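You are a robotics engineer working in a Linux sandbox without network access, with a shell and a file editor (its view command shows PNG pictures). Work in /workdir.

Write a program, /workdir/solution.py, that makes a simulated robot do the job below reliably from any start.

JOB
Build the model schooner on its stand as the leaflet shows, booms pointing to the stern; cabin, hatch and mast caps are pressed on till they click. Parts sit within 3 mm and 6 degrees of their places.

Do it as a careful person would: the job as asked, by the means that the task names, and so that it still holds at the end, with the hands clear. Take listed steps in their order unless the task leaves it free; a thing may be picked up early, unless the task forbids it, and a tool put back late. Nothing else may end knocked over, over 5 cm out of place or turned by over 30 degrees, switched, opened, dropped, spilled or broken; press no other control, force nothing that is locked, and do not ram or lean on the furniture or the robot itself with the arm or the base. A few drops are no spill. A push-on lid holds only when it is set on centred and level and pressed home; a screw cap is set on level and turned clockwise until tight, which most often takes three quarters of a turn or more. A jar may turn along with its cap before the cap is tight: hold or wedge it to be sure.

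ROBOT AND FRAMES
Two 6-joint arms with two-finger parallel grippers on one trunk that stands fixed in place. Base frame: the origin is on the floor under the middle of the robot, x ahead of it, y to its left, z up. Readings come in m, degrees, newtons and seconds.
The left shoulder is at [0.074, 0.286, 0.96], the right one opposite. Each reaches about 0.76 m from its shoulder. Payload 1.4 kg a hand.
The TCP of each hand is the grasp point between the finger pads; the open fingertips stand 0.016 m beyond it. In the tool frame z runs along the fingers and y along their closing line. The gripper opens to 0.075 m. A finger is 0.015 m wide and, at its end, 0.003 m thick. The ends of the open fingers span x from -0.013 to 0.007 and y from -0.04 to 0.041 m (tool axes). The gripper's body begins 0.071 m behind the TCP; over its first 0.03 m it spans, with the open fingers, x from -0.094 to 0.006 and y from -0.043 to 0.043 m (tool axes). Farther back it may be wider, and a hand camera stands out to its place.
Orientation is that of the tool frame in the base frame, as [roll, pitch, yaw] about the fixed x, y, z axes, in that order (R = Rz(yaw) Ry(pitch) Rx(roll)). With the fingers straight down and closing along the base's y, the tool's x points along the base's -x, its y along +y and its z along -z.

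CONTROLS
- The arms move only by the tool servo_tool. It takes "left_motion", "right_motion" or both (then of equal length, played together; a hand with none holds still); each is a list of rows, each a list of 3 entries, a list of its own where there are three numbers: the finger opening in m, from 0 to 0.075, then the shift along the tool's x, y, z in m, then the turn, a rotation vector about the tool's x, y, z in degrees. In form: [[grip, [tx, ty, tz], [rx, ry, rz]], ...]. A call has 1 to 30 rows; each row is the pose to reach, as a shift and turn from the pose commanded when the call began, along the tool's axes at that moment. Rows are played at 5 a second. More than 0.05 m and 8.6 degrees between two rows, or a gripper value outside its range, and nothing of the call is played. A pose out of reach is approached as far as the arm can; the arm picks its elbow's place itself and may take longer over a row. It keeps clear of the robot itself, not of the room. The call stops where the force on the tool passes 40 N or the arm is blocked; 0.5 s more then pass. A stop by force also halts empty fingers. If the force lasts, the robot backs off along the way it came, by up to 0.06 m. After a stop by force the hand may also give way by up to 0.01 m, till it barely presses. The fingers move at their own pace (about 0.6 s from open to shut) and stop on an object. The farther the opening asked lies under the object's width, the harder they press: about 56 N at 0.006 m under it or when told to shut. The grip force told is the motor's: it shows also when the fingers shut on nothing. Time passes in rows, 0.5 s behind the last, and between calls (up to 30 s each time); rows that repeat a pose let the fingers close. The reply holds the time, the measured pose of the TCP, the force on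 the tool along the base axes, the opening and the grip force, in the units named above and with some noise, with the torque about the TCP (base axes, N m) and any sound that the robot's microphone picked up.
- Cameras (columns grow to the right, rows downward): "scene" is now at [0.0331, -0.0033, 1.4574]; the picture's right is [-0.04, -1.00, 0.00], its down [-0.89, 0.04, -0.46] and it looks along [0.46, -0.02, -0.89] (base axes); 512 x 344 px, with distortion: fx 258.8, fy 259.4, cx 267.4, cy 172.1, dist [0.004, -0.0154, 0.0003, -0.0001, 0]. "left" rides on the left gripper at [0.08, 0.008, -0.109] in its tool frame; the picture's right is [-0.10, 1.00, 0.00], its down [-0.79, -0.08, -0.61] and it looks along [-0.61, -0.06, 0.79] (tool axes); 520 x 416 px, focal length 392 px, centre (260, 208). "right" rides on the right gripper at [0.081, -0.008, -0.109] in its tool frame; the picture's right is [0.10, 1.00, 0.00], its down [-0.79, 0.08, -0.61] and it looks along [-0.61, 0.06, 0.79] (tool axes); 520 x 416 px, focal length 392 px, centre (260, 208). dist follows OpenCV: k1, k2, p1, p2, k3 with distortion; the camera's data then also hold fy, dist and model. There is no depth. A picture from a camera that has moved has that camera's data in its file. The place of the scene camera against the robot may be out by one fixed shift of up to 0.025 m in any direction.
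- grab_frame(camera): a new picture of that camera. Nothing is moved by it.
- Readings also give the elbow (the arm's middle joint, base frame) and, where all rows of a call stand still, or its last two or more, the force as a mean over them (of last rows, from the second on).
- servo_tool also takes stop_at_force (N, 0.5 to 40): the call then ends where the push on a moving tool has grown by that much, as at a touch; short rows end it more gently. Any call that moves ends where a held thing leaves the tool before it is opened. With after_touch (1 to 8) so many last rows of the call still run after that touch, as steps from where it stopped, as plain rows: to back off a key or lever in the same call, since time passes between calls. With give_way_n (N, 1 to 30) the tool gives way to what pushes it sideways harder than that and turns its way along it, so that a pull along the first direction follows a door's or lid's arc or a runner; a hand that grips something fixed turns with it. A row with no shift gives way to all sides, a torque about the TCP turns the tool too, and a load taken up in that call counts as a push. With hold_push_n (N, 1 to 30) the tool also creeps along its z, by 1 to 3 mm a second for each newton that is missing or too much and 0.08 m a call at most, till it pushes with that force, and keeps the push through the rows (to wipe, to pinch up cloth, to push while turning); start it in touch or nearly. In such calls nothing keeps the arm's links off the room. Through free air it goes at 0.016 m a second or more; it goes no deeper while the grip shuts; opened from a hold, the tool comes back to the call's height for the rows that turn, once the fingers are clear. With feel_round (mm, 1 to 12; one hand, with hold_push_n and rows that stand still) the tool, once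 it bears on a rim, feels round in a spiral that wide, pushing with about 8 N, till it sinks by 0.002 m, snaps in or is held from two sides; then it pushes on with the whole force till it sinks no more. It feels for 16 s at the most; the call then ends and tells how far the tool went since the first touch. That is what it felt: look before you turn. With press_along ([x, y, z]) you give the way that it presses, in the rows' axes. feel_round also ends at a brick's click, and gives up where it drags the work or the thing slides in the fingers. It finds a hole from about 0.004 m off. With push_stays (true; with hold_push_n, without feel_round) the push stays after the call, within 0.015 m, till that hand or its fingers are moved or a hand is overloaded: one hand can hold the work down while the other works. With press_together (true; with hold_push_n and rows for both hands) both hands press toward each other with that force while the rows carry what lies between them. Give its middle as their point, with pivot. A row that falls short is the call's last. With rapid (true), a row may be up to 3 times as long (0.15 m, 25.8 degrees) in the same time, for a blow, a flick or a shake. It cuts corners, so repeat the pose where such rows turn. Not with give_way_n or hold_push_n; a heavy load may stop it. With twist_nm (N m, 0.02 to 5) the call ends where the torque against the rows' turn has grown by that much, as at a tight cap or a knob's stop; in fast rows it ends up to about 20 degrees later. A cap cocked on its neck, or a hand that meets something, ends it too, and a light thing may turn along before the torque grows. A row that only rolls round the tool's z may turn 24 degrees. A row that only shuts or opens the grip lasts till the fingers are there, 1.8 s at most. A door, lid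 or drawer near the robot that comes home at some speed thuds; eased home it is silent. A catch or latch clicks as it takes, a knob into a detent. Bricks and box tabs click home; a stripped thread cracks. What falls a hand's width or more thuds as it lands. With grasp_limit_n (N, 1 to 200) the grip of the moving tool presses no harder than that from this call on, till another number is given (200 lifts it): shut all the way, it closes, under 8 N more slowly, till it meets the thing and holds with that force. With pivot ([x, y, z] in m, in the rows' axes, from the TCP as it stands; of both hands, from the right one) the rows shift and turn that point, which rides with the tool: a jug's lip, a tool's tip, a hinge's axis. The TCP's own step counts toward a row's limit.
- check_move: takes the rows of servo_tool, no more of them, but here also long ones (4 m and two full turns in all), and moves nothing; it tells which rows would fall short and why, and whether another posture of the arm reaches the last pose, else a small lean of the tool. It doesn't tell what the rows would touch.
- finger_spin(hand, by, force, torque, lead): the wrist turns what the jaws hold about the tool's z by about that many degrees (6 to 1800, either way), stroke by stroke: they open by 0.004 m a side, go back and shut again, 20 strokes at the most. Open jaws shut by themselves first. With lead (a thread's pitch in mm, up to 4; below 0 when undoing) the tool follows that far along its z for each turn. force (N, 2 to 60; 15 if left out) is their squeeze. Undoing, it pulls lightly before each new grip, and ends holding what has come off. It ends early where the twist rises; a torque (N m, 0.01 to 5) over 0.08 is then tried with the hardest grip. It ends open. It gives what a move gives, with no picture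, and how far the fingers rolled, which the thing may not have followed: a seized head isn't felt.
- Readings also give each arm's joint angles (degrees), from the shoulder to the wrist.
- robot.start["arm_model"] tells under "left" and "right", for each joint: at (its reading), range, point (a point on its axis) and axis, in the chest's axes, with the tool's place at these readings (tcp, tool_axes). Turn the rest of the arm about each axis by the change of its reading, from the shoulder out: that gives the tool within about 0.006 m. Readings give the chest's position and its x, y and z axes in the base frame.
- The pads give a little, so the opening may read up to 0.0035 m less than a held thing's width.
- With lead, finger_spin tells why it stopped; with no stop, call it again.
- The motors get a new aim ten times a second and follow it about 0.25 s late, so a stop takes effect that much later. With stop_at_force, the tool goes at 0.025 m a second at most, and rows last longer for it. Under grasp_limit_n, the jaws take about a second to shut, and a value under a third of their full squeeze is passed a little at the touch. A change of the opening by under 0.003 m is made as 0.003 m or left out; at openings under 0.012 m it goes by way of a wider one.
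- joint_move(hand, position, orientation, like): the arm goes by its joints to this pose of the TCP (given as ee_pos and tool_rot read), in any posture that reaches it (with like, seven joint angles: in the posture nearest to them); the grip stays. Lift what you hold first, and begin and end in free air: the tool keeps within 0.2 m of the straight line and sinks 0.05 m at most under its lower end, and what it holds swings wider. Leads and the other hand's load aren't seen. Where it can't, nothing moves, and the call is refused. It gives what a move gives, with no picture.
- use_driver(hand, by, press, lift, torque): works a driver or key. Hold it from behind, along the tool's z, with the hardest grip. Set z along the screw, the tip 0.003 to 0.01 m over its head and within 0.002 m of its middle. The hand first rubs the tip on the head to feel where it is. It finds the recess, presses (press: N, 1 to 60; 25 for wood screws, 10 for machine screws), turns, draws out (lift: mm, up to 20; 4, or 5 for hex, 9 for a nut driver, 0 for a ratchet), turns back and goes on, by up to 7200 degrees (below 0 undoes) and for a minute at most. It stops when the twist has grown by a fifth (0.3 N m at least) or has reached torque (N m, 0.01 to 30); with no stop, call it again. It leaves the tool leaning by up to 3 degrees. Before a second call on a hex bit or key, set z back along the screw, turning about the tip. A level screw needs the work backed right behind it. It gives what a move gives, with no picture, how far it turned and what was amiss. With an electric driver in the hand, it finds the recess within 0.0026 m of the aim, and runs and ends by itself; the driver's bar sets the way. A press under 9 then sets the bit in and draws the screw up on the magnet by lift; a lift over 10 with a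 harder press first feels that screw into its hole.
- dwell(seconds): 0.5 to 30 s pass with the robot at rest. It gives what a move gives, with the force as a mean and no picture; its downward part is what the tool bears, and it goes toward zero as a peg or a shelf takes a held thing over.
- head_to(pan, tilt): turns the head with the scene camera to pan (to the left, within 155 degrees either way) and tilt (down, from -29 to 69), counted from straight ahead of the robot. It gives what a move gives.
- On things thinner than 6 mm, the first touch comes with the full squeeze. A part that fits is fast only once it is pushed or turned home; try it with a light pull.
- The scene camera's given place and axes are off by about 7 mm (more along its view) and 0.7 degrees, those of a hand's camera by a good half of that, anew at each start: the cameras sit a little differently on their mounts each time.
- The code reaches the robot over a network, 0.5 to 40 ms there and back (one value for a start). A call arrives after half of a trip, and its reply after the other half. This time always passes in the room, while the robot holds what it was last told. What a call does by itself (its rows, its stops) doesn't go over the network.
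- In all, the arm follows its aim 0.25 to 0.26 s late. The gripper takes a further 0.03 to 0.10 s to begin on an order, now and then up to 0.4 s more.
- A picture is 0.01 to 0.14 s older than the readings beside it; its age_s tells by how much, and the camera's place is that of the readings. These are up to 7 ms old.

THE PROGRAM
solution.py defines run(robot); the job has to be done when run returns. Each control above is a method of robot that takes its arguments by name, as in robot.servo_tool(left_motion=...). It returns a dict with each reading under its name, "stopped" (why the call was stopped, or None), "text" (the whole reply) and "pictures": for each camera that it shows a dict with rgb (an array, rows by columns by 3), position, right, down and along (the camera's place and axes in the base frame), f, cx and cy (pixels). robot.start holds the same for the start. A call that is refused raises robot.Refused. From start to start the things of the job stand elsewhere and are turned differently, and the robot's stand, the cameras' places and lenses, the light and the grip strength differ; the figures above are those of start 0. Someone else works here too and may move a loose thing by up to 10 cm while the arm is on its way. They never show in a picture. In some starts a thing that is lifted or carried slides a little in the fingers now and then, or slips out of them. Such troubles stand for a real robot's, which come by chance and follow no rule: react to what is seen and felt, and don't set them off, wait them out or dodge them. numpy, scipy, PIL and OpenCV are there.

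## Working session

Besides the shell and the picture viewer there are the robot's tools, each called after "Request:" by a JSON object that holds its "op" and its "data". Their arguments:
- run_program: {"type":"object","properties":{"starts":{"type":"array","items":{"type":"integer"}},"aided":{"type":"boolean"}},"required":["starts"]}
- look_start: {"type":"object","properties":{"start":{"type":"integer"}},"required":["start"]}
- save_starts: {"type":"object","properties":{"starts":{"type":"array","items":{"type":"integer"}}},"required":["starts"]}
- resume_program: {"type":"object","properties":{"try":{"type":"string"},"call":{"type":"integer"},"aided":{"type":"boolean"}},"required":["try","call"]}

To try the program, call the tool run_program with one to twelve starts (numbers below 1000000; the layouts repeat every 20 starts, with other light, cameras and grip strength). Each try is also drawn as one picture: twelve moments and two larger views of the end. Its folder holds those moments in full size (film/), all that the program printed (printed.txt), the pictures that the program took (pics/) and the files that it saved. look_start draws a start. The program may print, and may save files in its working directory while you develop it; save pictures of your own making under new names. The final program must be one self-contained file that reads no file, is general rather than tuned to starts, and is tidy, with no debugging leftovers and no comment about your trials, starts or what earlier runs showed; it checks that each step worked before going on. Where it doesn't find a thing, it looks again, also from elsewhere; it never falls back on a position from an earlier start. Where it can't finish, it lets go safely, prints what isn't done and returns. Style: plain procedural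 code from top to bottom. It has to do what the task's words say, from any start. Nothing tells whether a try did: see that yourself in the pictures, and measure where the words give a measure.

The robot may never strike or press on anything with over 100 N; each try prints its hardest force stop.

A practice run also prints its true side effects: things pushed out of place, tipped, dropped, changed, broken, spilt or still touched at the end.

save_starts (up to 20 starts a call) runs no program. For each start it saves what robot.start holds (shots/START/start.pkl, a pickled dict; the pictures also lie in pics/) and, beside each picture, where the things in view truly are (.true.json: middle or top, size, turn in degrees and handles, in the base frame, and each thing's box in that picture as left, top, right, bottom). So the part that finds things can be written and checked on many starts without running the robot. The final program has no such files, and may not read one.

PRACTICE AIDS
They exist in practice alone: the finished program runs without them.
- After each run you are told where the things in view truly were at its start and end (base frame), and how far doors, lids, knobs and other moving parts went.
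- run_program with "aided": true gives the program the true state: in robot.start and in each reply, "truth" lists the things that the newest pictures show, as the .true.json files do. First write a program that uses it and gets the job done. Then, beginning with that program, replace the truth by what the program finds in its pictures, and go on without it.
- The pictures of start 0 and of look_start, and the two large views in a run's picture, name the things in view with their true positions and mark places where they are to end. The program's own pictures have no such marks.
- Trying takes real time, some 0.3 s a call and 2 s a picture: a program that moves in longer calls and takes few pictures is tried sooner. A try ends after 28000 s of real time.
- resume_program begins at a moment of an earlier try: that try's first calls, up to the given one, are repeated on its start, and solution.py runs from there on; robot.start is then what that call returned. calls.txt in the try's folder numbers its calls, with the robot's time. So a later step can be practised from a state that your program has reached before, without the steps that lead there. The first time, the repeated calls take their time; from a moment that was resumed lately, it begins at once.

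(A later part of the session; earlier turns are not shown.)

```bash
cd /workdir && cat src/a_geom.py src/b_parts.py src/c_arm.py
```

```text
"""Builds the model schooner on its stand with a two-armed robot."""
import itertools
import math
from types import SimpleNamespace as Record

import cv2
import numpy as np
from scipy.linalg import block_diag
from scipy.spatial import ConvexHull
from scipy.spatial.transform import Rotation

MM = 0.001
DEG = np.pi / 180
X, Y, Z = np.eye(3)


# ---------------------------------------------------------------- poses

def turn(vector):
    return cv2.Rodrigues(np.asarray(vector, float))[0]


def turn_of(matrix):
    sine = np.array([matrix[2, 1] - matrix[1, 2], matrix[0, 2] - matrix[2, 0], matrix[1, 0] - matrix[0, 1]]) / 2
    size, cosine = np.linalg.norm(sine), (np.trace(matrix) - 1) / 2
    if cosine < -0.9:
        return Rotation.from_matrix(matrix).as_rotvec()
    return sine * (np.arctan2(size, cosine) / size if size > 1e-12 else 1)


def frame(place=(0, 0, 0), axes=None):
    pose = np.eye(4)
    pose[:3, 3] = place
    if axes is not None:
        pose[:3, :3] = axes
    return pose


def inverse(pose):
    return frame(-pose[:3, :3].T @ pose[:3, 3], pose[:3, :3].T)


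def carry(pose, points):
    return np.asarray(points) @ pose[:3, :3].T + pose[:3, 3]


def shifted(pose, shift):
    return frame(pose[:3, 3] + shift, pose[:3, :3])


def nudged(pose, step):
    """The pose shifted by step[:3] and turned by step[3:], along the axes it is given in."""
    return frame(pose[:3, 3] + step[:3], turn(step[3:]) @ pose[:3, :3])


def step_between(start, end):
    return np.concatenate([end[:3, 3] - start[:3, 3], turn_of(end[:3, :3] @ start[:3, :3].T)])


def lever(arm):
    """Turns a nudge about one point into the same nudge about a point that far from it."""
    matrix = np.eye(6)
    matrix[:3, 3:] = [[0, arm[2], -arm[1]], [-arm[2], 0, arm[0]], [arm[1], -arm[0], 0]]
    return matrix


def both(axes):
    """Turns both halves of a nudge by these axes."""
    matrix = np.zeros((6, 6))
    matrix[:3, :3] = matrix[3:, 3:] = axes
    return matrix


def norm(vector):
    return float(np.linalg.norm(vector))


def unit(vector):
    return np.asarray(vector, float) / max(norm(vector), 1e-12)


def heading(vector):
    return np.arctan2(vector[1], vector[0])


def wrap(angle):
    return (angle + np.pi) % (2 * np.pi) - np.pi


def spread(shift_mm, turn_deg):
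    """The covariance of a pose from the standard deviations of its three shifts and three turns."""
    return np.diag(np.concatenate([np.broadcast_to(shift_mm, 3) * MM, np.broadcast_to(turn_deg, 3) * DEG]) ** 2)


# ---------------------------------------------------------------- shapes, given in mm

def box(xs, ys, zs):
    return np.array(list(itertools.product(xs, ys, zs)), float)


def lathe(profile, at=(0, 0), sides=20):
    """Corner points of a round body from its (height, radius) profile."""
    angles = (np.arange(sides) + 0.5) * 2 * np.pi / sides
    grow = 2 / (1 + np.cos(np.pi / sides))
    return np.array([(at[0] + grow * r * np.cos(a), at[1] + grow * r * np.sin(a), z) for z, r in profile for a in angles])


def square(profile, at=(0, 0)):
    return np.vstack([box((at[0] - r, at[0] + r), (at[1] - r, at[1] + r), (z,)) for z, r in profile])


def rod(start, end, radius):
    axis = np.subtract(end, start)
    axes = Rotation.align_vectors([axis], [Z])[0].as_matrix()
    return lathe([(0, radius), (norm(axis), radius)], sides=10) @ axes.T + start


def ring_mark(centre, radius, normal=Z, corners=16):
    """Outline of a hole or a painted spot; with four corners it is a square of that half width."""
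    angles = (np.arange(corners) + 0.5) * 2 * np.pi / corners
    first = X if abs(normal[0]) < 0.5 else Y
    radius = radius * (2 ** 0.5 if corners == 4 else 1.01)
    points = centre + radius * (np.outer(np.cos(angles), first) + np.outer(np.sin(angles), np.cross(normal, first)))
    return points, np.asarray(normal, float)


def make_shape(bodies, marks=(), step=2.0, creases=True):
    """A shape from convex bodies (points, colour) and dark marks, with points along all edges."""
    edges, solids = [], []
    for points, colour in bodies:
        hull = ConvexHull(points)
        planes, face = np.unique(hull.equations.round(5) + 0.0, axis=0, return_inverse=True)
        face = face.ravel()
        for i, (corners, beside) in enumerate(zip(hull.simplices, hull.neighbors)):
            for k, j in enumerate(beside):
                if j > i and face[i] != face[j]:
                    a, b = np.delete(corners, k)
                    first, second = planes[face[i], :3], planes[face[j], :3]
                    edges.append((points[a], points[b], first, second, int(creases and first @ second < 0.75), len(solids)))
        solids.append(Record(points=points[hull.vertices] * MM, planes=planes * (1, 1, 1, MM), colour=colour))
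    for points, normal in marks:
        edges += [(a, b, normal, normal, 2, -1) for a, b in zip(points, np.roll(points, -1, 0))]
    rows = []
    for a, b, first, second, kind, owner in edges:
        length = norm(b - a)
        pitch = min(step, 2.0) if kind == 2 else step
        count = max(1, round(length / pitch))
        for t in (np.arange(count) + 0.5) / count:
            rows.append([*(a + t * (b - a)) * MM, *(b - a) / length, *first, *second, kind, min(1, length / pitch), owner])
    rows = np.array(rows)
    corners = np.vstack([solid.points for solid in solids])
    centre = (corners.min(0) + corners.max(0)) / 2
    shape = Record(solids=solids, marks=[(points * MM, normal) for points, normal in marks], corners=corners,
                   centre=centre, radius=np.linalg.norm(corners - centre, axis=1).max(),
                   planes=np.vstack([solid.planes for solid in solids]),
                   starts=np.cumsum([0] + [len(solid.planes) for solid in solids[:-1]]))
    heights = np.maximum.reduceat(rows[:, :3] @ shape.planes[:, :3].T + shape.planes[:, 3], shape.starts, axis=1)
    owners = rows[:, 14].astype(int)
    alike = np.array([[i != j and a.colour == b.colour for j, b in enumerate(solids)] for i, a in enumerate(solids)])
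    seams = ((heights < 0.05 * MM) & alike[owners]).any(1) & (owners >= 0)
    rows = rows[(heights.min(1) > -0.2 * MM) & ~seams]
    shape.points, shape.tangents, shape.first, shape.second = (rows[:, k:k + 3] for k in (0, 3, 6, 9))
    shape.kinds, shape.shares, shape.owners = rows[:, 12], rows[:, 13], rows[:, 14].astype(int)
    cloud = np.vstack([corners, shape.points])
    shape.cloud = cloud[np.unique(np.floor(cloud / (min(step, 3) * MM)), axis=0, return_index=True)[1]]
    return shape


def clearance(shape, points):
    """A lower bound of each point's distance from the shape; negative inside."""
    heights = points @ shape.planes[:, :3].T + shape.planes[:, 3]
    return np.maximum.reduceat(heights, shape.starts, axis=1).min(1)


def hidden_by(shape, points, eye, margin):
    """Which points the shape, grown by the margin, hides from the eye."""
    rays = eye - points
    along = np.clip(((shape.centre - points) * rays).sum(1) / (rays * rays).sum(1), 0, 1)
    near = np.linalg.norm(points + along[:, None] * rays - shape.centre, axis=1) < shape.radius + 2 * MM
    hidden = np.zeros(len(points), bool)
    if near.any():
        a = points[near] @ shape.planes[:, :3].T + shape.planes[:, 3] - margin
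        drop = a - (shape.planes[:, :3] @ eye + shape.planes[:, 3] - margin)
        crossing = a / np.where(np.abs(drop) < 1e-12, 1e-12, drop)
        enter = np.maximum.reduceat(np.where(drop >= 0, crossing, 0), shape.starts, axis=1)
        leave = np.minimum.reduceat(np.where(drop < 0, crossing, 1), shape.starts, axis=1)
        hidden[near] = (np.maximum(enter, 0) < np.minimum(leave, 1)).any(1)
    return hidden


# ---------------------------------------------------------------- the kit, in mm; x points to the bow

TABLE = 0.74
STATIONS = np.array([0, 0.076, 0.162, 0.293, 0.48, 0.631, 0.736, 0.818, 0.893, 1])
BEAMS = np.array([0.563, 0.709, 0.849, 0.972, 1, 0.966, 0.854, 0.685, 0.459, 0.037])
STERN_PIN, MAIN_MAST, FORE_MAST = -72.0, -36.0, 40.0
PIN_HOLES = [(STERN_PIN, 0, 4.3, 16), (0, 0, 3.3, 16)]
MAST_HOLES = [(MAIN_MAST, 0, 4.3, 16), (FORE_MAST, 0, 4.3, 16)]
PEG_HOLES = [(-114.5, 0, 3, 4), (66, 12, 3, 16), (66, -12, 3, 16), (91, 0, 3, 4), (112, 0, 3, 4)]
PLANKS = {  # underside and top as (stern, length, beam), thickness, colour, holes
    "keel": ((-92, 150, 14), (-100, 178, 26), 12, (80, 80, 84), PIN_HOLES),
    "red plank": ((-100, 178, 26), (-110, 208, 43), 12, (225, 85, 80), PIN_HOLES),
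    "white plank": ((-110, 208, 43), (-119, 232, 52), 12, (225, 220, 210), PIN_HOLES),
    "yellow plank": ((-119, 232, 52), (-127, 250, 56), 12, (225, 185, 50), PIN_HOLES),
    "blue plank": ((-127, 250, 56), (-132, 263, 58), 12, (70, 105, 185), PIN_HOLES + MAST_HOLES),
    "deck": ((-132, 263, 58), (-133.6, 268, 59), 10, (225, 180, 120), PIN_HOLES + MAST_HOLES + PEG_HOLES),
}


def plank_shape(underside, top, thickness, colour, holes):
    outline = [(stern + t * length, side * b * beam / 2, z) for t, b in zip(STATIONS, BEAMS) for side in (-1, 1)
               for (stern, length, beam), z in ((underside, 0), (top, thickness))]
    marks = [ring_mark((x, y, thickness), radius, Z, corners) for x, y, radius, corners in holes]
    return make_shape([(np.array(outline), colour)], marks, step=4)


SHAPES = {name: plank_shape(*sizes) for name, sizes in PLANKS.items()}


# ---------------------------------------------------------------- the arms

HANDS = ("left", "right")
SIDE = {"left": 1, "right": -1}
OTHER = {"left": "right", "right": "left"}
SHOULDERS = {hand: frame((0.06, 0.3 * SIDE[hand], 0.96)) for hand in HANDS}
UPPER_ARM, FOREARM, WRIST = 0.264, (0.245, 0, 0.06), 0.074
JOINTS = [((0, 0, 0), Z), ((0.02, 0, 0), Y), ((0, 0, UPPER_ARM), Y), (FOREARM, Y), ((WRIST, 0, 0), Z), ((0, 0, 0), X)]
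FLANGE = frame((0.1664, 0, -0.044), turn(Y * 90 * DEG))
LOWEST, HIGHEST = np.array([[-100, -70, -62, -84, -84, -114], [100, 110, 80, 84, 84, 114]]) * DEG
LEVERS = np.array([0.55, 0.55, 0.45, 0.27, 0.2, 0.12])
MASSES = [(1, 1.47, (0, 0, 0.132)), (2, 0.98, (0.122, 0, 0.03)), (3, 0.87, (0.066, 0, 0)), (5, 0.8, (0.075, 0, -0.012))]
PARKED = np.array([0, -25, 30, 30, 0, 0]) * DEG
DOWN = turn(Y * np.pi)
OPEN = 0.075


def camera_mount(hand):
    along = unit((-0.61, -0.0598 * SIDE[hand], 0.79))
    right = unit(np.cross(np.cross(along, (-0.0975 * SIDE[hand], 0.9952, 0)), along))
    return frame((0.08, 0.008 * SIDE[hand], -0.109), np.array([right, np.cross(along, right), along]).T)


def link_poses(base, q):
    """The poses of the six links and of the tool."""
    poses = [base]
    for (offset, axis), angle in zip(JOINTS, q):
        poses.append(poses[-1] @ frame(offset, turn(axis * angle)))
    return [*poses[1:], poses[-1] @ FLANGE]


def joints_for(base, tool):
    """The joint angles for a pose of the tool; beyond its reach the arm is stretched toward it."""
    flange = inverse(base) @ tool @ inverse(FLANGE)
    x, y, z = flange[:3, 3]
    yaw = math.atan2(y, x)
    rest = turn(-Z * yaw) @ flange[:3, :3]
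    pitch = math.atan2(-rest[2, 0], rest[0, 0])
    out, up = math.hypot(x, y) - JOINTS[1][0][0] - WRIST * math.cos(pitch), z + WRIST * math.sin(pitch)
    length = math.hypot(*FOREARM)
    bend = math.acos(max(-1, min(1, (out ** 2 + up ** 2 - UPPER_ARM ** 2 - length ** 2) / (2 * UPPER_ARM * length))))
    shoulder = math.atan2(out, up) - math.atan2(length * math.sin(bend), UPPER_ARM + length * math.cos(bend))
    elbow = bend - math.atan2(FOREARM[0], FOREARM[2])
    return np.array([yaw, shoulder, elbow, wrap(pitch - shoulder - elbow),
                     math.atan2(rest[1, 0], math.hypot(rest[1, 1], rest[1, 2])), math.atan2(-rest[1, 2], rest[1, 1])])


def joint_effects(q):
    """How each joint nudges the tool, and the weight that each joint bears."""
    poses = link_poses(np.eye(4), q)
    axes = np.array([pose[:3, :3] @ axis for pose, (_, axis) in zip(poses, JOINTS)])
    points = np.array([pose[:3, 3] for pose in poses[:6]])
    torques = sum((np.arange(6) <= link) * (np.cross(carry(poses[link], centre) - points, -9.81 * mass * Z) * axes).sum(1)
                  for link, mass, centre in MASSES)
    return np.vstack([np.cross(axes, poses[6][:3, 3] - points).T, axes.T]), torques


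def finger_bodies(side, opening=0.0):
    levels = [(16, -5, 0, 0, 2.7), (-11, -32, 0, 1.2, 7.6), (-47, -70, 3, 6, 22.6), (-64, -94, 4, 6, 25)]
    sections = [np.array([(7, front, z), (7, outer, z), (heel, back, z), (heel, outer, z)]) + Y * opening / 2
                for z, heel, front, back, outer in levels]
    return [(np.vstack(pair) * (1, side, 1), "black") for pair in zip(sections, sections[1:])]


def block(xs, ys, zs, step=15):
    return make_shape([(box(xs, ys, zs), "black")], step=step)


FINGERS = {side: make_shape(finger_bodies(side), step=5) for side in (1, -1)}
OPEN_FINGERS = make_shape(finger_bodies(1, OPEN / MM) + finger_bodies(-1, OPEN / MM), creases=False)
OPEN_FINGERS.shares *= OPEN_FINGERS.points[:, 2] > -44 * MM
PALM = block((-94, 9), (-45, 45), (-100, -62))
MOTOR = block((-82, -6), (-38, 38), (-200, -100))
CAMERA_STALK = {hand: block((0, 101), (8 * SIDE[hand] - 15, 8 * SIDE[hand] + 15), (-138, -99)) for hand in HANDS}
LINKS = {1: block((-35, 35), (-45, 45), (0, 300), 30), 2: block((-35, 280), (-42, 42), (0, 95), 30),
         3: block((-35, 108), (-45, 45), (-38, 85), 30)}
PLATFORM = (block((-200, 165), (-450, 450), (800, 875), 20), np.eye(4))


def gripper(tool, opening):
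    """The fingers and the palm of a hand, as (shape, pose) pairs."""
    return [(FINGERS[side], tool @ frame(Y * side * opening / 2)) for side in (1, -1)] + [(PALM, tool)]
```

```bash
cd /workdir && cat src/d_vision.py src/e_world.py
```

```text
# ---------------------------------------------------------------- fitting shapes to pictures

def make_view(picture):
    """A picture without distortion; its pose and what blocks its sight are set by the caller."""
    rgb, focal, centre = picture["rgb"], picture["f"], np.array([picture["cx"], picture["cy"]]) - 0.5
    if "dist" in picture:
        old = np.array([[focal, 0, centre[0]], [0, picture["fy"], centre[1]], [0, 0, 1]])
        new = np.array([[focal, 0, centre[0]], [0, focal, centre[1]], [0, 0, 1]])
        rgb = cv2.undistort(rgb, old, np.asarray(picture["dist"], float), None, new)
    axes = Rotation.from_matrix(np.array([picture["right"], picture["down"], picture["along"]]).T).as_matrix()
    return Record(rgb=rgb, image=cv2.GaussianBlur(rgb.astype(np.float32), (0, 0), 0.6), focal=focal, centre=centre,
                  size=np.array(rgb.shape[1::-1]), pose=frame(picture["position"], axes), blockers=[])


def project(view, points):
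    local = (np.asarray(points) - view.pose[:3, 3]) @ view.pose[:3, :3]
    return local[..., :2] / np.maximum(local[..., 2:], 1e-3) * view.focal + view.centre


def on_level(view, pixels, height):
    """Where the rays through these pixels meet the level plane at that height."""
    flat = (np.asarray(pixels, float) - view.centre) / view.focal
    rays = np.concatenate([flat, np.ones_like(flat[..., :1])], -1) @ view.pose[:3, :3].T
    return view.pose[:3, 3] + rays * (height - view.pose[2, 3]) / np.minimum(rays[..., 2:], -1e-3)


def pixels_at(image, pixels):
    pixels = np.asarray(pixels, np.float32)
    return cv2.remap(image, pixels[..., 0], pixels[..., 1], cv2.INTER_LINEAR, borderMode=cv2.BORDER_REPLICATE)


def in_sight(view, points, margin=0.6 * MM):
    pixels = project(view, points)
    seen = ((pixels > 3) & (pixels < view.size - 4)).all(1)
    for shape, pose in view.blockers:
        if seen.any():
            back = inverse(pose)
            seen[seen] = ~hidden_by(shape, carry(back, points[seen]), carry(back, view.pose[:3, 3]), margin)
    return seen


def visible_edges(shape, pose, view):
    """Edge points of the shape that the view shows: their indices, pixels and picture normals."""
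    eye = carry(inverse(pose), view.pose[:3, 3])
    rays = eye - shape.points
    rays /= np.linalg.norm(rays, axis=1, keepdims=True)
    first, second = (rays * shape.first).sum(1), (rays * shape.second).sum(1)
    outline = (first > 0) != (second > 0)
    index = np.flatnonzero(outline | ((shape.kinds > 0) & (first > 0.12) & (second > 0.12)))
    index = index[in_sight(view, carry(pose, shape.points[index]))]
    index = index[~hidden_by(shape, shape.points[index], eye, -0.15 * MM)]
    pixels = project(view, carry(pose, shape.points[index]))
    along = project(view, carry(pose, shape.points[index] + shape.tangents[index] * MM)) - pixels
    length = np.linalg.norm(along, axis=1, keepdims=True) + 1e-9
    depth = np.linalg.norm(eye - shape.points[index], axis=1)
    weights = shape.shares[index] * np.minimum(1, length[:, 0] * depth / (view.focal * MM))
    weights *= np.where(outline[index] | (shape.kinds[index] == 2), 1, 0.5)
    return Record(index=index, pixels=pixels, normals=along[:, ::-1] * (1, -1) / length, weights=weights)


def edge_profiles(view, edges, reach):
    """Edge strength, 0 to 1, across each edge point from -reach to reach pixels in half pixels."""
    offsets = np.arange(-2 * reach - 2, 2 * reach + 3) / 2
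    across = edges.pixels[:, None] + offsets[:, None] * edges.normals[:, None]
    along = (edges.normals[:, ::-1] * (1, -1))[:, None] * 1.3
    left, middle, right = (pixels_at(view.image, across + k * along) for k in (-1, 0, 1))
    colours = (left + middle + right) / 3
    level = np.sqrt(colours[:, 2:-2].mean(2) + 15)
    normal = np.linalg.norm(colours[:, 4:] - colours[:, :-4], axis=2)
    lengthwise = np.linalg.norm(right - left, axis=2)[:, 2:-2]
    return np.maximum(normal - 0.35 * lengthwise, 0) / level


def edge_candidates(view, edges, reach):
    """Up to three likely places of each edge along its normal, with their strengths."""
    strength = edge_profiles(view, edges, reach)
    low, middle, high = strength[:, :-2], strength[:, 1:-1], strength[:, 2:]
    peaks = np.where((middle >= low) & (middle > high), middle, 0)
    best = np.argsort(-peaks, axis=1)[:, :3]
    low, middle, high, peaks = (np.take_along_axis(a, best, 1) for a in (low, middle, high, peaks))
    fraction = np.clip((low - high) / np.minimum(2 * (low - 2 * middle + high), -1e-6), -0.5, 0.5)
    relative = np.sqrt(peaks / (peaks[:, :1] + 1e-6))
    return (best + 1 + fraction) / 2 - reach, peaks ** 2 / (peaks ** 2 + 1.0) * relative


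def edge_slopes(view, pose, points, normals):
    """How far each edge point moves along its picture normal with each part of a nudge of the pose."""
    arms = points @ pose[:3, :3].T
    local = (arms + pose[:3, 3] - view.pose[:3, 3]) @ view.pose[:3, :3]
    rate = np.column_stack([normals, -(normals * local[:, :2]).sum(1) / local[:, 2]]) * (view.focal / local[:, 2:])
    rate = rate @ view.pose[:3, :3].T
    return np.hstack([rate, np.cross(arms, rate)])


def fit_shape(shape, guess, view, doubt, reaches=(6, 3, 2), start=None):
    """The pose near the guess that lays the shape's edges on those in the view."""
    pose = guess if start is None else start
    prior = np.linalg.inv(doubt)
    fit = Record(pose=pose, support=0.0, count=0.0, information=np.zeros((6, 6)), pull=np.zeros(6))
    for reach in reaches:
        edges = visible_edges(shape, pose, view)
        if edges.weights.sum() < 2:
            break
        places, strengths = edge_candidates(view, edges, reach)
        points, rows = shape.points[edges.index], np.arange(len(places))
        for width in np.maximum(reach * np.array([0.6, 0.4, 0.3, 0.22]), 0.7):
            gaps = places - ((project(view, carry(pose, points)) - edges.pixels) * edges.normals).sum(1)[:, None]
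            votes = strengths / (1 + (gaps / width) ** 2) ** 2
            pick = votes.argmax(1)
            weights = votes[rows, pick] * edges.weights
            fit.count, fit.support = edges.weights.sum(), weights.sum() / edges.weights.sum()
            weights *= 6 / (1 + weights.sum() / 30)
            slopes = edge_slopes(view, pose, points, edges.normals)
            fit.information, fit.pull = slopes.T @ (slopes * weights[:, None]), slopes.T @ (weights * gaps[rows, pick])
            step = np.linalg.solve(fit.information + prior, fit.pull + prior @ step_between(pose, guess))
            fit.pull -= fit.information @ step
            fit.pose = pose = nudged(pose, step)
    return fit


def best_shift(view, things, reach):
    """The shift in the picture that best lays the edges of these (shape, pose) pairs on the picture's."""
    scale = max(1, round(reach / 16))
    image = cv2.GaussianBlur(view.image, (0, 0), 0.7 * scale)
    level = np.sqrt(image.mean(2) + 15)[..., None]
    dx, dy = (cv2.Sobel(image, -1, *order) * (scale / 4) / level for order in ((1, 0), (0, 1)))
    tensor = np.dstack([(dx * dx).sum(2), (dx * dy).sum(2), (dy * dy).sum(2)])
    tensor /= tensor[..., :1] + tensor[..., 2:] + 3.0
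    tensor = np.pad(tensor, ((reach, reach), (reach, reach), (0, 0)))
    total, count = np.zeros((2 * reach + 1,) * 2, np.float32), 1e-6
    for shape, pose in things:
        edges = visible_edges(shape, pose, view)
        for (u, v), (a, b), weight in zip(edges.pixels.round().astype(int), edges.normals, edges.weights):
            patch = tensor[v:v + 2 * reach + 1, u:u + 2 * reach + 1]
            total += patch @ np.float32([a * a - 0.3, 2 * a * b, b * b - 0.3]) * weight
            count += weight
    row, column = np.unravel_index(total.argmax(), total.shape)
    return np.array([column, row]) - reach, total.max() / count


# ---------------------------------------------------------------- what is known: one Kalman filter over all poses

world = Record()
ARM_ERRORS = np.array([[1.5, 1.5, 1.5, 4, 2.5, 2.5],  # joint offsets in degrees
                       [0.01, 0.05, 0.1, 0.8, 1.5, 2],  # flex in degrees per newton metre
                       [0.12, 0.05, 0.05, 0.1, 0.1, 0.12],  # backlash
                       [0.1, 0.1, 0.1, 0.15, 0.15, 0.15]]) * DEG  # a rest that drifts with the posture


def add_node(name, local, doubt, parent=None, **more):
    """A pose that rides on its parent's; the filter holds its error as a nudge along the parent's axes."""
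    slots = len(world.covariance) + np.arange(len(doubt))
    world.covariance = block_diag(world.covariance, doubt)
    world.nodes.append(Record(name=name, local=local, parent=parent, slots=slots, effect=np.eye(6), **more))
    return world.nodes[-1]


def pose_of(node):
    return np.eye(4) if node is None else pose_of(node.parent) @ node.local


def slopes_of(node, point):
    """How the filter's unknowns nudge the node about this point, along the base axes."""
    slopes = np.zeros((6, len(world.covariance)))
    while node is not None:
        above = pose_of(node.parent)
        slopes[:, node.slots] = lever(point - carry(above, node.local[:3, 3])) @ both(above[:3, :3]) @ node.effect
        node = node.parent
    return slopes


def doubt_between(node, reference, point):
    slopes = slopes_of(node, point) - slopes_of(reference, point)
    return slopes @ world.covariance @ slopes.T


def learn(node, reference, information, pull):
    """Takes in a measurement of the node against the reference: its information and its pull on the node."""
    point = pose_of(node)[:3, 3]
    slopes = slopes_of(node, point) - slopes_of(reference, point)
    shared = world.covariance @ slopes.T
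    gain = shared @ np.linalg.inv(np.eye(6) + information @ slopes @ shared)
    change = gain @ pull
    world.covariance -= gain @ information @ shared.T
    world.covariance = (world.covariance + world.covariance.T) / 2
    for each in world.nodes:
        if each.name in HANDS:
            each.errors += change[each.slots].reshape(4, 6)
            update_arm(each)
        else:
            each.local = nudged(each.local, change[each.slots])


def attach(node, parent):
    """From now on the node rides on this parent."""
    pose, above = pose_of(node), pose_of(parent)
    change = np.eye(len(world.covariance))
    change[node.slots] = both(above[:3, :3].T) @ (slopes_of(node, pose[:3, 3]) - slopes_of(parent, pose[:3, 3]))
    world.covariance = change @ world.covariance @ change.T
    node.parent, node.local = parent, inverse(above) @ pose


def loosen(node, doubt, about=None):
    """Allows for an unknown nudge of the node, given along the axes and about the origin of a pose."""
    about = pose_of(node) if about is None else about
    into = both(pose_of(node.parent)[:3, :3].T) @ lever(pose_of(node)[:3, 3] - about[:3, 3]) @ both(about[:3, :3])
    world.covariance[np.ix_(node.slots, node.slots)] += into @ doubt @ into.T


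def reset(node, parent, local, doubt):
    world.covariance[node.slots, :] = world.covariance[:, node.slots] = 0
    world.covariance[np.ix_(node.slots, node.slots)] = doubt
    node.parent, node.local = parent, local


def error_terms(arm, q):
    return np.array([np.ones(6), joint_effects(q)[1], arm.slack, np.ones(6)])


def update_arm(arm):
    """The true joint angles and tool pose that follow from the arm's reading."""
    arm.q = arm.reading + (arm.errors * arm.terms).sum(0)
    arm.local = link_poses(np.eye(4), arm.q)[6]


def note_reading(arm, tool):
    reading = joints_for(SHOULDERS[arm.name], tool)
    moved, arm.reading = reading - arm.reading, reading
    arm.slack = np.clip(arm.slack + moved / (0.15 * DEG), -1, 1)
    kept, drift = np.exp(-norm(moved) / (30 * DEG)), arm.slots[18:]
    arm.errors[3] *= kept
    world.covariance[drift, :] *= kept
    world.covariance[:, drift] *= kept
    world.covariance[drift, drift] += (1 - kept ** 2) * ARM_ERRORS[3] ** 2
    arm.terms = error_terms(arm, reading)
    update_arm(arm)
    arm.effect = np.tile(joint_effects(arm.q)[0], 4) * arm.terms.ravel()


def read_tool(reply, hand):
    return frame(reply[hand + "_ee_pos"], Rotation.from_euler("xyz", reply[hand + "_tool_rot"], degrees=True).as_matrix())


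def note_reply(reply):
    for hand, arm in world.arms.items():
        note_reading(arm, read_tool(reply, hand))
        arm.width = reply[hand + "_width"]
    return reply


def begin(robot):
    vars(world).update(robot=robot, covariance=np.zeros((0, 0)), nodes=[], things=[], arms={}, fixtures=[PLATFORM],
                       random=np.random.default_rng(1))
    for hand in HANDS:
        tool = read_tool(robot.start, hand)
        base = add_node("shoulder", SHOULDERS[hand], spread(14, 0.15))
        arm = add_node(hand, np.eye(4), np.diag(ARM_ERRORS.ravel() ** 2), base, errors=np.zeros((4, 6)), slack=np.zeros(6),
                       reading=joints_for(SHOULDERS[hand], tool), command=tool, opening=OPEN, load=None,
                       way=np.zeros(6), lag=np.zeros(6))
        arm.camera = add_node("camera", camera_mount(hand), spread((3, 3, 4), 0.4), arm,
                              given=inverse(tool) @ make_view(robot.start["pictures"][hand]).pose)
        world.arms[hand] = arm
    note_reply(robot.start)


def arm_bodies(arm, q=None, opening=None):
    """An arm's bodies as (shape, pose) pairs: fingers, palm, motor, links and camera."""
    poses = link_poses(arm.parent.local, arm.q if q is None else q)
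    return (gripper(poses[6], arm.width if opening is None else opening) + [(MOTOR, poses[6])]
            + [(shape, poses[link]) for link, shape in LINKS.items()] + [(CAMERA_STALK[arm.name], poses[6])])


def placed(things):
    return [(thing.shape, pose_of(thing)) for thing in things]


# ---------------------------------------------------------------- looking

FIT_NOISE = spread(0.08, 0.06)


def aim_view(view, without=()):
    """Gives the view its present pose and all that may block its sight."""
    view.pose = pose_of(view.camera)
    view.blockers = placed(thing for thing in world.things if not any(thing is other for other in without))
    for arm in world.arms.values():
        view.blockers += arm_bodies(arm)[:3] if view.camera is arm.camera else arm_bodies(arm)
    return view


def take_picture(arm):
    view = make_view(world.robot.grab_frame(camera=arm.name)["pictures"][arm.name])
    note_reading(arm, view.pose @ inverse(arm.camera.given))
    view.camera = arm.camera
    return aim_view(view)


def take_in(fit, node, reference):
    """Lets the filter learn from a fit of the node's shape in a picture of the reference camera."""
    damping = np.linalg.inv(np.eye(6) + fit.information @ FIT_NOISE)
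    pull = fit.pull + fit.information @ step_between(pose_of(node), fit.pose)
    learn(node, reference, damping @ fit.information, damping @ pull)


def slid(view, pose, shape, pixels):
    """The pose shifted by that many pixels in the picture."""
    distance = (carry(pose, shape.centre) - view.pose[:3, 3]) @ view.pose[:3, 2]
    return shifted(pose, view.pose[:3, :2] @ pixels * distance / view.focal)


def measure(view, thing):
    """Fits a thing where it is expected. Returns the fit, or None where too little of it is in sight."""
    aim_view(view, [thing])
    pose = pose_of(thing)
    edges = visible_edges(thing.shape, pose, view)
    if edges.weights.sum() < 12:
        return None
    doubt = doubt_between(thing, view.camera, pose[:3, 3]) + FIT_NOISE
    slopes = edge_slopes(view, pose, thing.shape.points[edges.index], edges.normals)
    reach = int(min(3 * np.sqrt((slopes @ doubt * slopes).sum(1).max()) + 2, 80))
    start = slid(view, pose, thing.shape, best_shift(view, [(thing.shape, pose)], reach)[0]) if reach > 7 else pose
    fit = fit_shape(thing.shape, pose, view, doubt, (min(reach, 7), 3, 2) if reach > 3 else (3, 2), start)
    step = step_between(pose, fit.pose)
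    fit.surprise = step @ np.linalg.solve(doubt, step)
    fit.good = fit.surprise < 40 and (fit.support > 0.4 if reach < 20 else fit.support > 0.5 and fit.support * fit.count > 40)
    if fit.good:
        take_in(fit, thing, view.camera)
    return fit


def measure_all(view):
    """Measures all things in sight, the plainest first. Returns their fits by name."""
    amounts = [visible_edges(thing.shape, pose_of(thing), aim_view(view, [thing])).weights.sum() for thing in world.things]
    fits = {world.things[k].name: measure(view, world.things[k]) for k in np.argsort(amounts)[::-1] if amounts[k] >= 12}
    return {name: fit for name, fit in fits.items() if fit}


def calibrate_mount(arm, view):
    """Finds the camera's place on its hand from the outline of the open fingers."""
    tool = pose_of(arm)
    view.blockers = [(PALM, tool)]
    start = shifted(tool, view.pose[:3, :2] @ best_shift(view, [(OPEN_FINGERS, tool)], 30)[0] * 0.14 / view.focal)
    fit = fit_shape(OPEN_FINGERS, tool, view, doubt_between(arm, arm.camera, tool[:3, 3]), (10, 6, 3, 2, 2), start)
    if fit.support > 0.4:
        take_in(fit, arm, arm.camera)
    return fit.support > 0.4
```

```bash
cd /workdir && cat src/f_motion.py; cat model.py; cat show.py; cat devlog.py
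```

```text
# ---------------------------------------------------------------- moving

FRICTION = np.array([0.2, 0.4, 0.25, 0.35, 0.25, 0.25]) * DEG


class Trouble(Exception):
    """A step didn't work as planned."""


def allowed(arm, q):
    reading = q - arm.errors[0]
    out = UPPER_ARM * math.sin(q[1]) + FOREARM[0] * math.cos(q[1] + q[2]) + FOREARM[2] * math.sin(q[1] + q[2])
    return bool(out > 0.08 and (np.maximum(LOWEST - reading, reading - HIGHEST) < 0).all() and abs(q[3:5]).max() < 88 * DEG)


def reach(arm, tool):
    """The joint angles for this pose of the tool, or None."""
    q = joints_for(arm.parent.local, tool)
    return q if allowed(arm, q) else None


def tool_at(arm, q):
    return link_poses(arm.parent.local, q)[6]


def rides_on(node, other):
    return node is not None and (node is other or rides_on(node.parent, other))


def obstacles_for(arm, without=()):
    """All that this arm has to keep clear of, each with a box round it and a distance to keep on top."""
    things = [thing for thing in world.things if not any(rides_on(thing, other) for other in (arm, *without))]
    groups = [(placed(things), 0), (world.fixtures, 0.01), (arm_bodies(world.arms[OTHER[arm.name]]), 0.025)]
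    bodies = [body for group, _ in groups for body in group]
    clouds = [carry(pose, shape.cloud) for shape, pose in bodies]
    return Record(bodies=bodies, clouds=clouds, pads=np.array([pad for group, pad in groups for _ in group]),
                  low=np.array([cloud.min(0) for cloud in clouds]), high=np.array([cloud.max(0) for cloud in clouds]))


def gap(bodies, obstacles, enough=0.05, floor=TABLE):
    """The least distance of these bodies from the table and the obstacles, up to what is enough."""
    least = enough
    for shape, pose in bodies:
        corners = carry(pose, shape.corners)
        low, high = corners.min(0), corners.max(0)
        least = min(least, low[2] - floor)
        apart = np.maximum(obstacles.low - high, low - obstacles.high).max(1) - obstacles.pads
        for k in np.flatnonzero(apart < least):
            if least < -3 * MM:
                return least
            (other, other_pose), cloud, pad = obstacles.bodies[k], obstacles.clouds[k], obstacles.pads[k]
            near = cloud[(np.maximum(low - cloud, cloud - high) < max(least, 0) + pad).all(1)]
            if len(near):
                least = min(least, clearance(shape, (near - pose[:3, 3]) @ pose[:3, :3]).min() - pad)
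            least = min(least, clearance(other, carry(inverse(other_pose) @ pose, shape.cloud)).min() - pad)
    return least


def moving_bodies(arm, q, opening=None):
    """The bodies of the arm and of its load at these joint angles."""
    bodies = arm_bodies(arm, q, opening)
    return bodies + [(thing.shape, bodies[2][1] @ thing.local) for thing in world.things if thing.parent is arm]


def find_way(arm, goal, opening):
    """Corner postures of a way to the goal that keeps clear of everything."""
    obstacles, start = obstacles_for(arm), arm.q

    def room(q):
        return gap(moving_bodies(arm, q, max(opening, arm.width)), obstacles) if allowed(arm, q) or q is start else -1

    def span(a, b):
        return norm((a - b) * LEVERS)

    def clear(a, b, margin):
        done = 0.0
        while done < span(a, b):
            q = a + (b - a) * done / span(a, b) if done else a
            spare = room(q) - min(margin, *(first + 0.15 * span(q, end) for first, end in ends))
            if spare < 0:
                return False
            done += 0.6 * spare + 0.006
        return True

    ends = [(room(end) - 2 * MM, end) for end in (start, goal)]
    for attempt in range(400):
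        boldness = min(1, 0.15 + attempt / 60)
        corners = [end + boldness * (world.random.uniform() * (PARKED - end) * (0, 1, 1, 0.5, 0.5, 0)
                                     + world.random.normal(size=6) * 0.25 * boldness) for end in (start, goal)]
        corners = [[start, goal], [start, (corners[0] + corners[1]) / 2, goal], [start, *corners, goal]][attempt and 1 + attempt % 2]
        margin = 0.025 if attempt < 150 else 0.012
        if all(room(q) > margin for q in corners[1:-1]) and all(clear(a, b, margin) for a, b in zip(corners, corners[1:])):
            return corners
    raise Trouble("no free way for the %s arm" % arm.name)


def send(arm, aims, **options):
    """Plays these poses, given as the robot reads them, as rows."""
    for first in range(0, len(aims), 30):
        rows = [inverse(arm.command) @ aim for aim in aims[first:first + 30]]
        rows = [[arm.opening, row[:3, 3].tolist(), (turn_of(row[:3, :3]) / DEG).tolist()] for row in rows]
        reply = note_reply(world.robot.servo_tool(**{arm.name + "_motion": rows}, **options))
        arm.command = aims[first:first + 30][-1]
        if reply["stopped"]:
            arm.command = read_tool(reply, arm.name)
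            break
    return reply


def play(arm, path, **options):
    """Follows a path of true joint angles; the aim leads each joint by its friction."""
    aims, last = [], arm.q
    for q in path:
        arm.way = np.where(abs(q - last) > 0.02 * DEG, np.sign(q - last), arm.way)
        reading, last = q - (arm.errors * error_terms(arm, q)).sum(0), q
        aims.append(link_poses(SHOULDERS[arm.name], reading + arm.lag + FRICTION * arm.way)[6])
    return send(arm, aims, **options)


def travel(arm, goal):
    corners, path = find_way(arm, goal, arm.opening), []
    for a, b in zip(corners, corners[1:]):
        tools = [tool_at(arm, q) for q in np.linspace(a, b, 6)]
        steps = [step_between(one, two) for one, two in zip(tools, tools[1:])]
        count = math.ceil(5 * max(max(norm(step[:3]) / 0.035, norm(step[3:]) / (6 * DEG)) for step in steps) + 1e-6)
        path += [*np.linspace(a, b, count + 1)[1:], b]
    reply = play(arm, path)
    if reply["stopped"]:
        raise Trouble("the %s arm was stopped: %s" % (arm.name, reply["stopped"]))


def set_opening(arm, opening, **options):
    arm.opening = opening
    return send(arm, [arm.command] * 2, **options)


def view_postures(arm, target, distance, count, tilt=45):
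    """Postures in which the camera looks past the fingertips at the target, from about that distance."""
    mount = arm.camera.local
    for _ in range(count):
        yaw, pitch, roll, far, up, side = world.random.uniform(-1, 1, 6)
        axes = turn(Z * yaw * np.pi) @ turn(Y * (pitch + 0.3) * -tilt * DEG) @ turn(X * roll * tilt * 0.7 * DEG) @ DOWN
        sight = mount[:3, :3] @ unit((0.12 * side, -0.2 + 0.1 * up, 1))
        q = reach(arm, frame(target - axes @ (mount[:3, 3] + sight * distance * (1 + 0.12 * far)), axes))
        if q is not None:
            yield q


def view_from(arm, q, without=()):
    """What the arm's camera would have before it in this posture."""
    blockers = placed(thing for thing in world.things if not rides_on(thing, arm) and not any(thing is t for t in without))
    own = moving_bodies(arm, q)
    return Record(pose=own[2][1] @ arm.camera.local, focal=392, centre=np.array([260, 208]), size=np.array([520, 416]),
                  blockers=blockers + own[:3] + own[8:] + arm_bodies(world.arms[OTHER[arm.name]]))


from replay import *
from fitg import search
def slab(points,half): return np.array([(x,y,z) for x,z in points for y in(-half,half)],float)
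def B_stand(p):
    L,W,H,cr,ch,r1,r2,top,x0,sp,c=p
    return make_shape([(box((x0-L/2,x0+L/2),(-W/2,W/2),(0,H)),'a')]+[(lathe([(H,cr),(ch,cr)],(x,0)),'b') for x in(sp,0)]+[(lathe([(ch,r),(top-c,r),(top,r-c*.6)],(x,0)),'c') for x,r in((sp,r1),(0,r2))],step=3)
def B_cask(p):
    H,r0,r1,z1,pr,pl,c,cr=p
    return make_shape([(lathe([(0,r0),(z1,r1),(H-z1,r1),(H,r0)]),'a'),(lathe([(-pl,pr-cr),(c-pl,pr),(0,pr)]),'b')],step=1.5)
def peg(pr,pl,c,cr): return square([(-pl,pr-cr),(c-pl,pr),(0,pr)])
def B_bowsprit(p):
    x0,x1,w0,w1,h0,h1,z1,xm,pr,pl,c,cr=p
    return make_shape([(np.vstack([box((x0,xm),(-w0/2,w0/2),(0,h0)),box((x1,),(-w1/2,w1/2),(z1,h1))]),'a'),(peg(pr,pl,c,cr),'b')],step=1.5)
def B_house(p):
    L,W,H,l,w,h=p
    return make_shape([(box((-l/2,l/2),(-w/2,w/2),(0,h)),'a'),(box((-L/2,L/2),(-W/2,W/2),(h,H)),'b')])
def B_mast(p):
    cr,ch,r,top,c=p
    return make_shape([(lathe([(0,cr),(ch,cr)]),'a'),(lathe([(ch,r),(top-c,r),(top,r-c*.6)]),'a')])
def B_gaff(p):
    R,H,bx,bz,br,gz,px,pz,gr,t,cx,tx,hr=p
    return make_shape([(lathe([(0,R),(H,R)]),'a'),(slab([(-5,bz),(cx,bz),(tx,pz+(tx-px)*(gz-pz)/(-6-px)),(-5,gz)],t),'a'),(rod((-6,0,bz),(bx,0,bz),br),'b'),(rod((-6,0,gz),(px,0,pz),gr),'b')],[ring_mark((0,0,H),hr)])
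def B_jib(p):
    w,l,H,x0,x1,bz,br,px,pz,t,c0,c1,bz1=p
    return make_shape([(box((-l,l),(-w,w),(0,H)),'b'),(slab([(c0,bz),(c1,bz1),(px,pz)],t),'a'),(rod((x0,0,bz),(x1,0,bz1),br),'b')])
MODELS={'stand':(B_stand,[200,85,14,7,26,3.6,2.7,108,0,-72,1.5]),'cask':(B_cask,[17,5.6,6.8,5,2.5,9,1.5,.7]),'bowsprit':(B_bowsprit,[-10,58,10,7,10,10,0,-9,2.5,9,1.5,.7]),
'cabin':(B_house,[38,34,18,35,31,15]),'hatch':(B_house,[28,32,13,26,30,10]),'mast':(B_mast,[6.5,24,4,128,1.5]),
'large':(B_gaff,[7,76,-90,4,2,73,-66,105,2,1,-88,-65,4.5]),'small':(B_gaff,[7,76,-60,4,2,73,-45,96,2,1,-58,-44,4.5]),'jib':(B_jib,[5.5,5.5,24,-28,61,26,2,-24,112,1,-27,59,26])}
import os
if os.path.exists('v/P.pkl'):
    for k,p in pickle.load(open('v/P.pkl','rb')).items():
        if len(p)==len(MODELS[k][1]): MODELS[k]=(MODELS[k][0],p)
KEY={'model stand':'stand','model cask':'cask','model bowsprit':'bowsprit','model cabin':'cabin','cargo hatch':'hatch','model mast':'mast','large gaff sail':'large','small gaff sail':'small','jib sail':'jib'}
A=pickle.load(open('v/A.pkl','rb'))
def instances():
    out=[]
    for s in A:
        for t in A[s][1]:
            k=KEY.get(t['name'])
            if not k:continue
            sh=MODELS[k][0](MODELS[k][1]);Rz=turn(Z*t['yaw']*DEG);Rs=[Rz]
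            if k=='cask' and t['tilt']>30: Rs=[turn(Z*a*DEG)@turn(Y*96*DEG) for a in range(0,360,20)]
            if k=='bowsprit': Rs=[Rz@turn(Y*9*DEG)] if t['tilt']<20 else [Rz@turn(X*a*DEG) for a in(90,-90)]
            if k in('cabin','hatch') and t['tilt']>30: Rs=[turn(Z*a*90*DEG)@Rz@turn(ax*t['tilt']*DEG) for a in range(4) for ax in(X,Y)]
            c=sh.centre+(Z*-.0105 if k=='mast' else Z*-.0045 if k=='jib' else 0)
            out.append(Record(s=s,k=k,shape=sh,poses=[frame(t['centre']-R@c,R) for R in Rs],t=t))
    return out
def views_for(I,ALL,maxd):
    vs=[];c=np.array(I.t['centre'])
    for i,v in enumerate(A[I.s][0]):
        u=Record(**vars(v));u.i=i;u.blockers=v.own+[(J.shape,J.poses[0]) for J in ALL if J.s==I.s and J is not I and len(J.poses)==1]
        if norm(v.pose[:3,3]-c)<maxd and v.tag!='mount' and in_sight(u,carry(I.poses[0],I.shape.cloud)).mean()>.6: vs.append(u)
    return vs
def align(I,sh,pose,reaches):
    H=np.linalg.inv(spread(2,3));g=np.zeros(6);fs=[]
    for v in I.views:
        st=slid(v,pose,sh,best_shift(v,[(sh,pose)],10)[0]) if reaches[0]>4 else pose
        f=fit_shape(sh,pose,v,spread(2,3) if reaches[0]>4 else spread(1,1),reaches,st);fs.append(f)
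        if f.support>.25:
            d=np.linalg.inv(np.eye(6)+f.information@spread(.6,.3));H=H+d@f.information;g=g+d@(f.pull+f.information@step_between(pose,f.pose))
    return nudged(pose,np.linalg.solve(H,g)),fs
if __name__=='__main__':
    ALL=instances()
    for k in sys.argv[1].split(','):
        B,p=MODELS[k];Is=[I for I in ALL if I.k==k];big=k in('stand','mast','large','small','jib')
        for I in Is:
            I.views=views_for(I,ALL,.33 if big else .24)[:7]
            if I.views: I.pose=max((align(I,I.shape,P,(5,3,2)) for P in I.poses),key=lambda a:np.mean([f.support for f in a[1]]))[0]
        Is=[I for I in Is if I.views];print(k,[len(I.views) for I in Is])
        def refit(p,r):
            sh=B(p)
            for I in Is: I.pose,_=align(I,sh,I.pose,r);I.pose,I.fits=align(I,sh,I.pose,r)
        def f(p,r=(2,)):
            sh=B(p);fs=[fit_shape(sh,I.pose,v,spread(.7,.5),r,F.pose) for I in Is for v,F in zip(I.views,I.fits)]
            return sum(f.support*f.count for f in fs)/sum(f.count for f in fs)
        refit(p,(5,3,2))
        if len(sys.argv)>2:
            st=float(sys.argv[2]);free=[i for i in range(len(p)) if str(i) not in (sys.argv[3].split(',') if len(sys.argv)>3 else [])]
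            for rnd in range(2):
                p=search(lambda p:f(p,(4,) if st>1 and rnd==0 else (2,)),p,np.where(np.abs(p)>12,st,st*.3)*(.4 if rnd else 1),2,free);refit(p,(3,2))
            P=pickle.load(open('v/P.pkl','rb')) if os.path.exists('v/P.pkl') else {};P[k]=p;pickle.dump(P,open('v/P.pkl','wb'))
        sh=B(p);ims=[];half=120 if big else 60
        for I in Is:
            for v,F in zip(I.views,I.fits): ims.append(overlay(v,[(sh,F.pose)],150/half,around(v,sh,F.pose,half),f'{I.s}:{v.i} {F.support:.2f}'))
        pickle.dump(ims,open(f'v/ims_{k}.pkl','wb'))
import pickle,sys
from mont import mont
n=int(sys.argv[2]);ims=[]
for k in sys.argv[1].split(','):
    a=pickle.load(open(f'v/ims_{k}.pkl','rb'));ims+=[a[i*len(a)//n] for i in range(n)] if len(a)>n else a
mont(ims,'v/a.png',6)


import pickle as _pickle, time as _time, traceback as _tb
class _Log:
    def __init__(self, robot):
        self._robot, self.start, self.Refused, self.log, self.tag = robot, robot.start, robot.Refused, [], ''
        self.log.append(dict(call='start', reply=robot.start))
    def __getattr__(self, name):
        def call(**kw):
            reply = getattr(self._robot, name)(**kw)
            arms = getattr(world, 'arms', {})
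            self.log.append(dict(call=name, kw=kw, reply=reply, tag=self.tag, command={h: a.command.copy() for h, a in arms.items()}))
            return reply
        return call
_run = run
def run(robot):
    np.set_printoptions(precision=3, suppress=True, linewidth=200)
    t0 = _time.time(); log = _Log(robot)
    try: _run(log)
    except Exception: print(_tb.format_exc()[-900:])
    _pickle.dump(log.log, open('log.pkl', 'wb'))
    print('real time', round(t0 % 10000), round(_time.time() % 10000), 'cpu', round(_time.process_time()))
```

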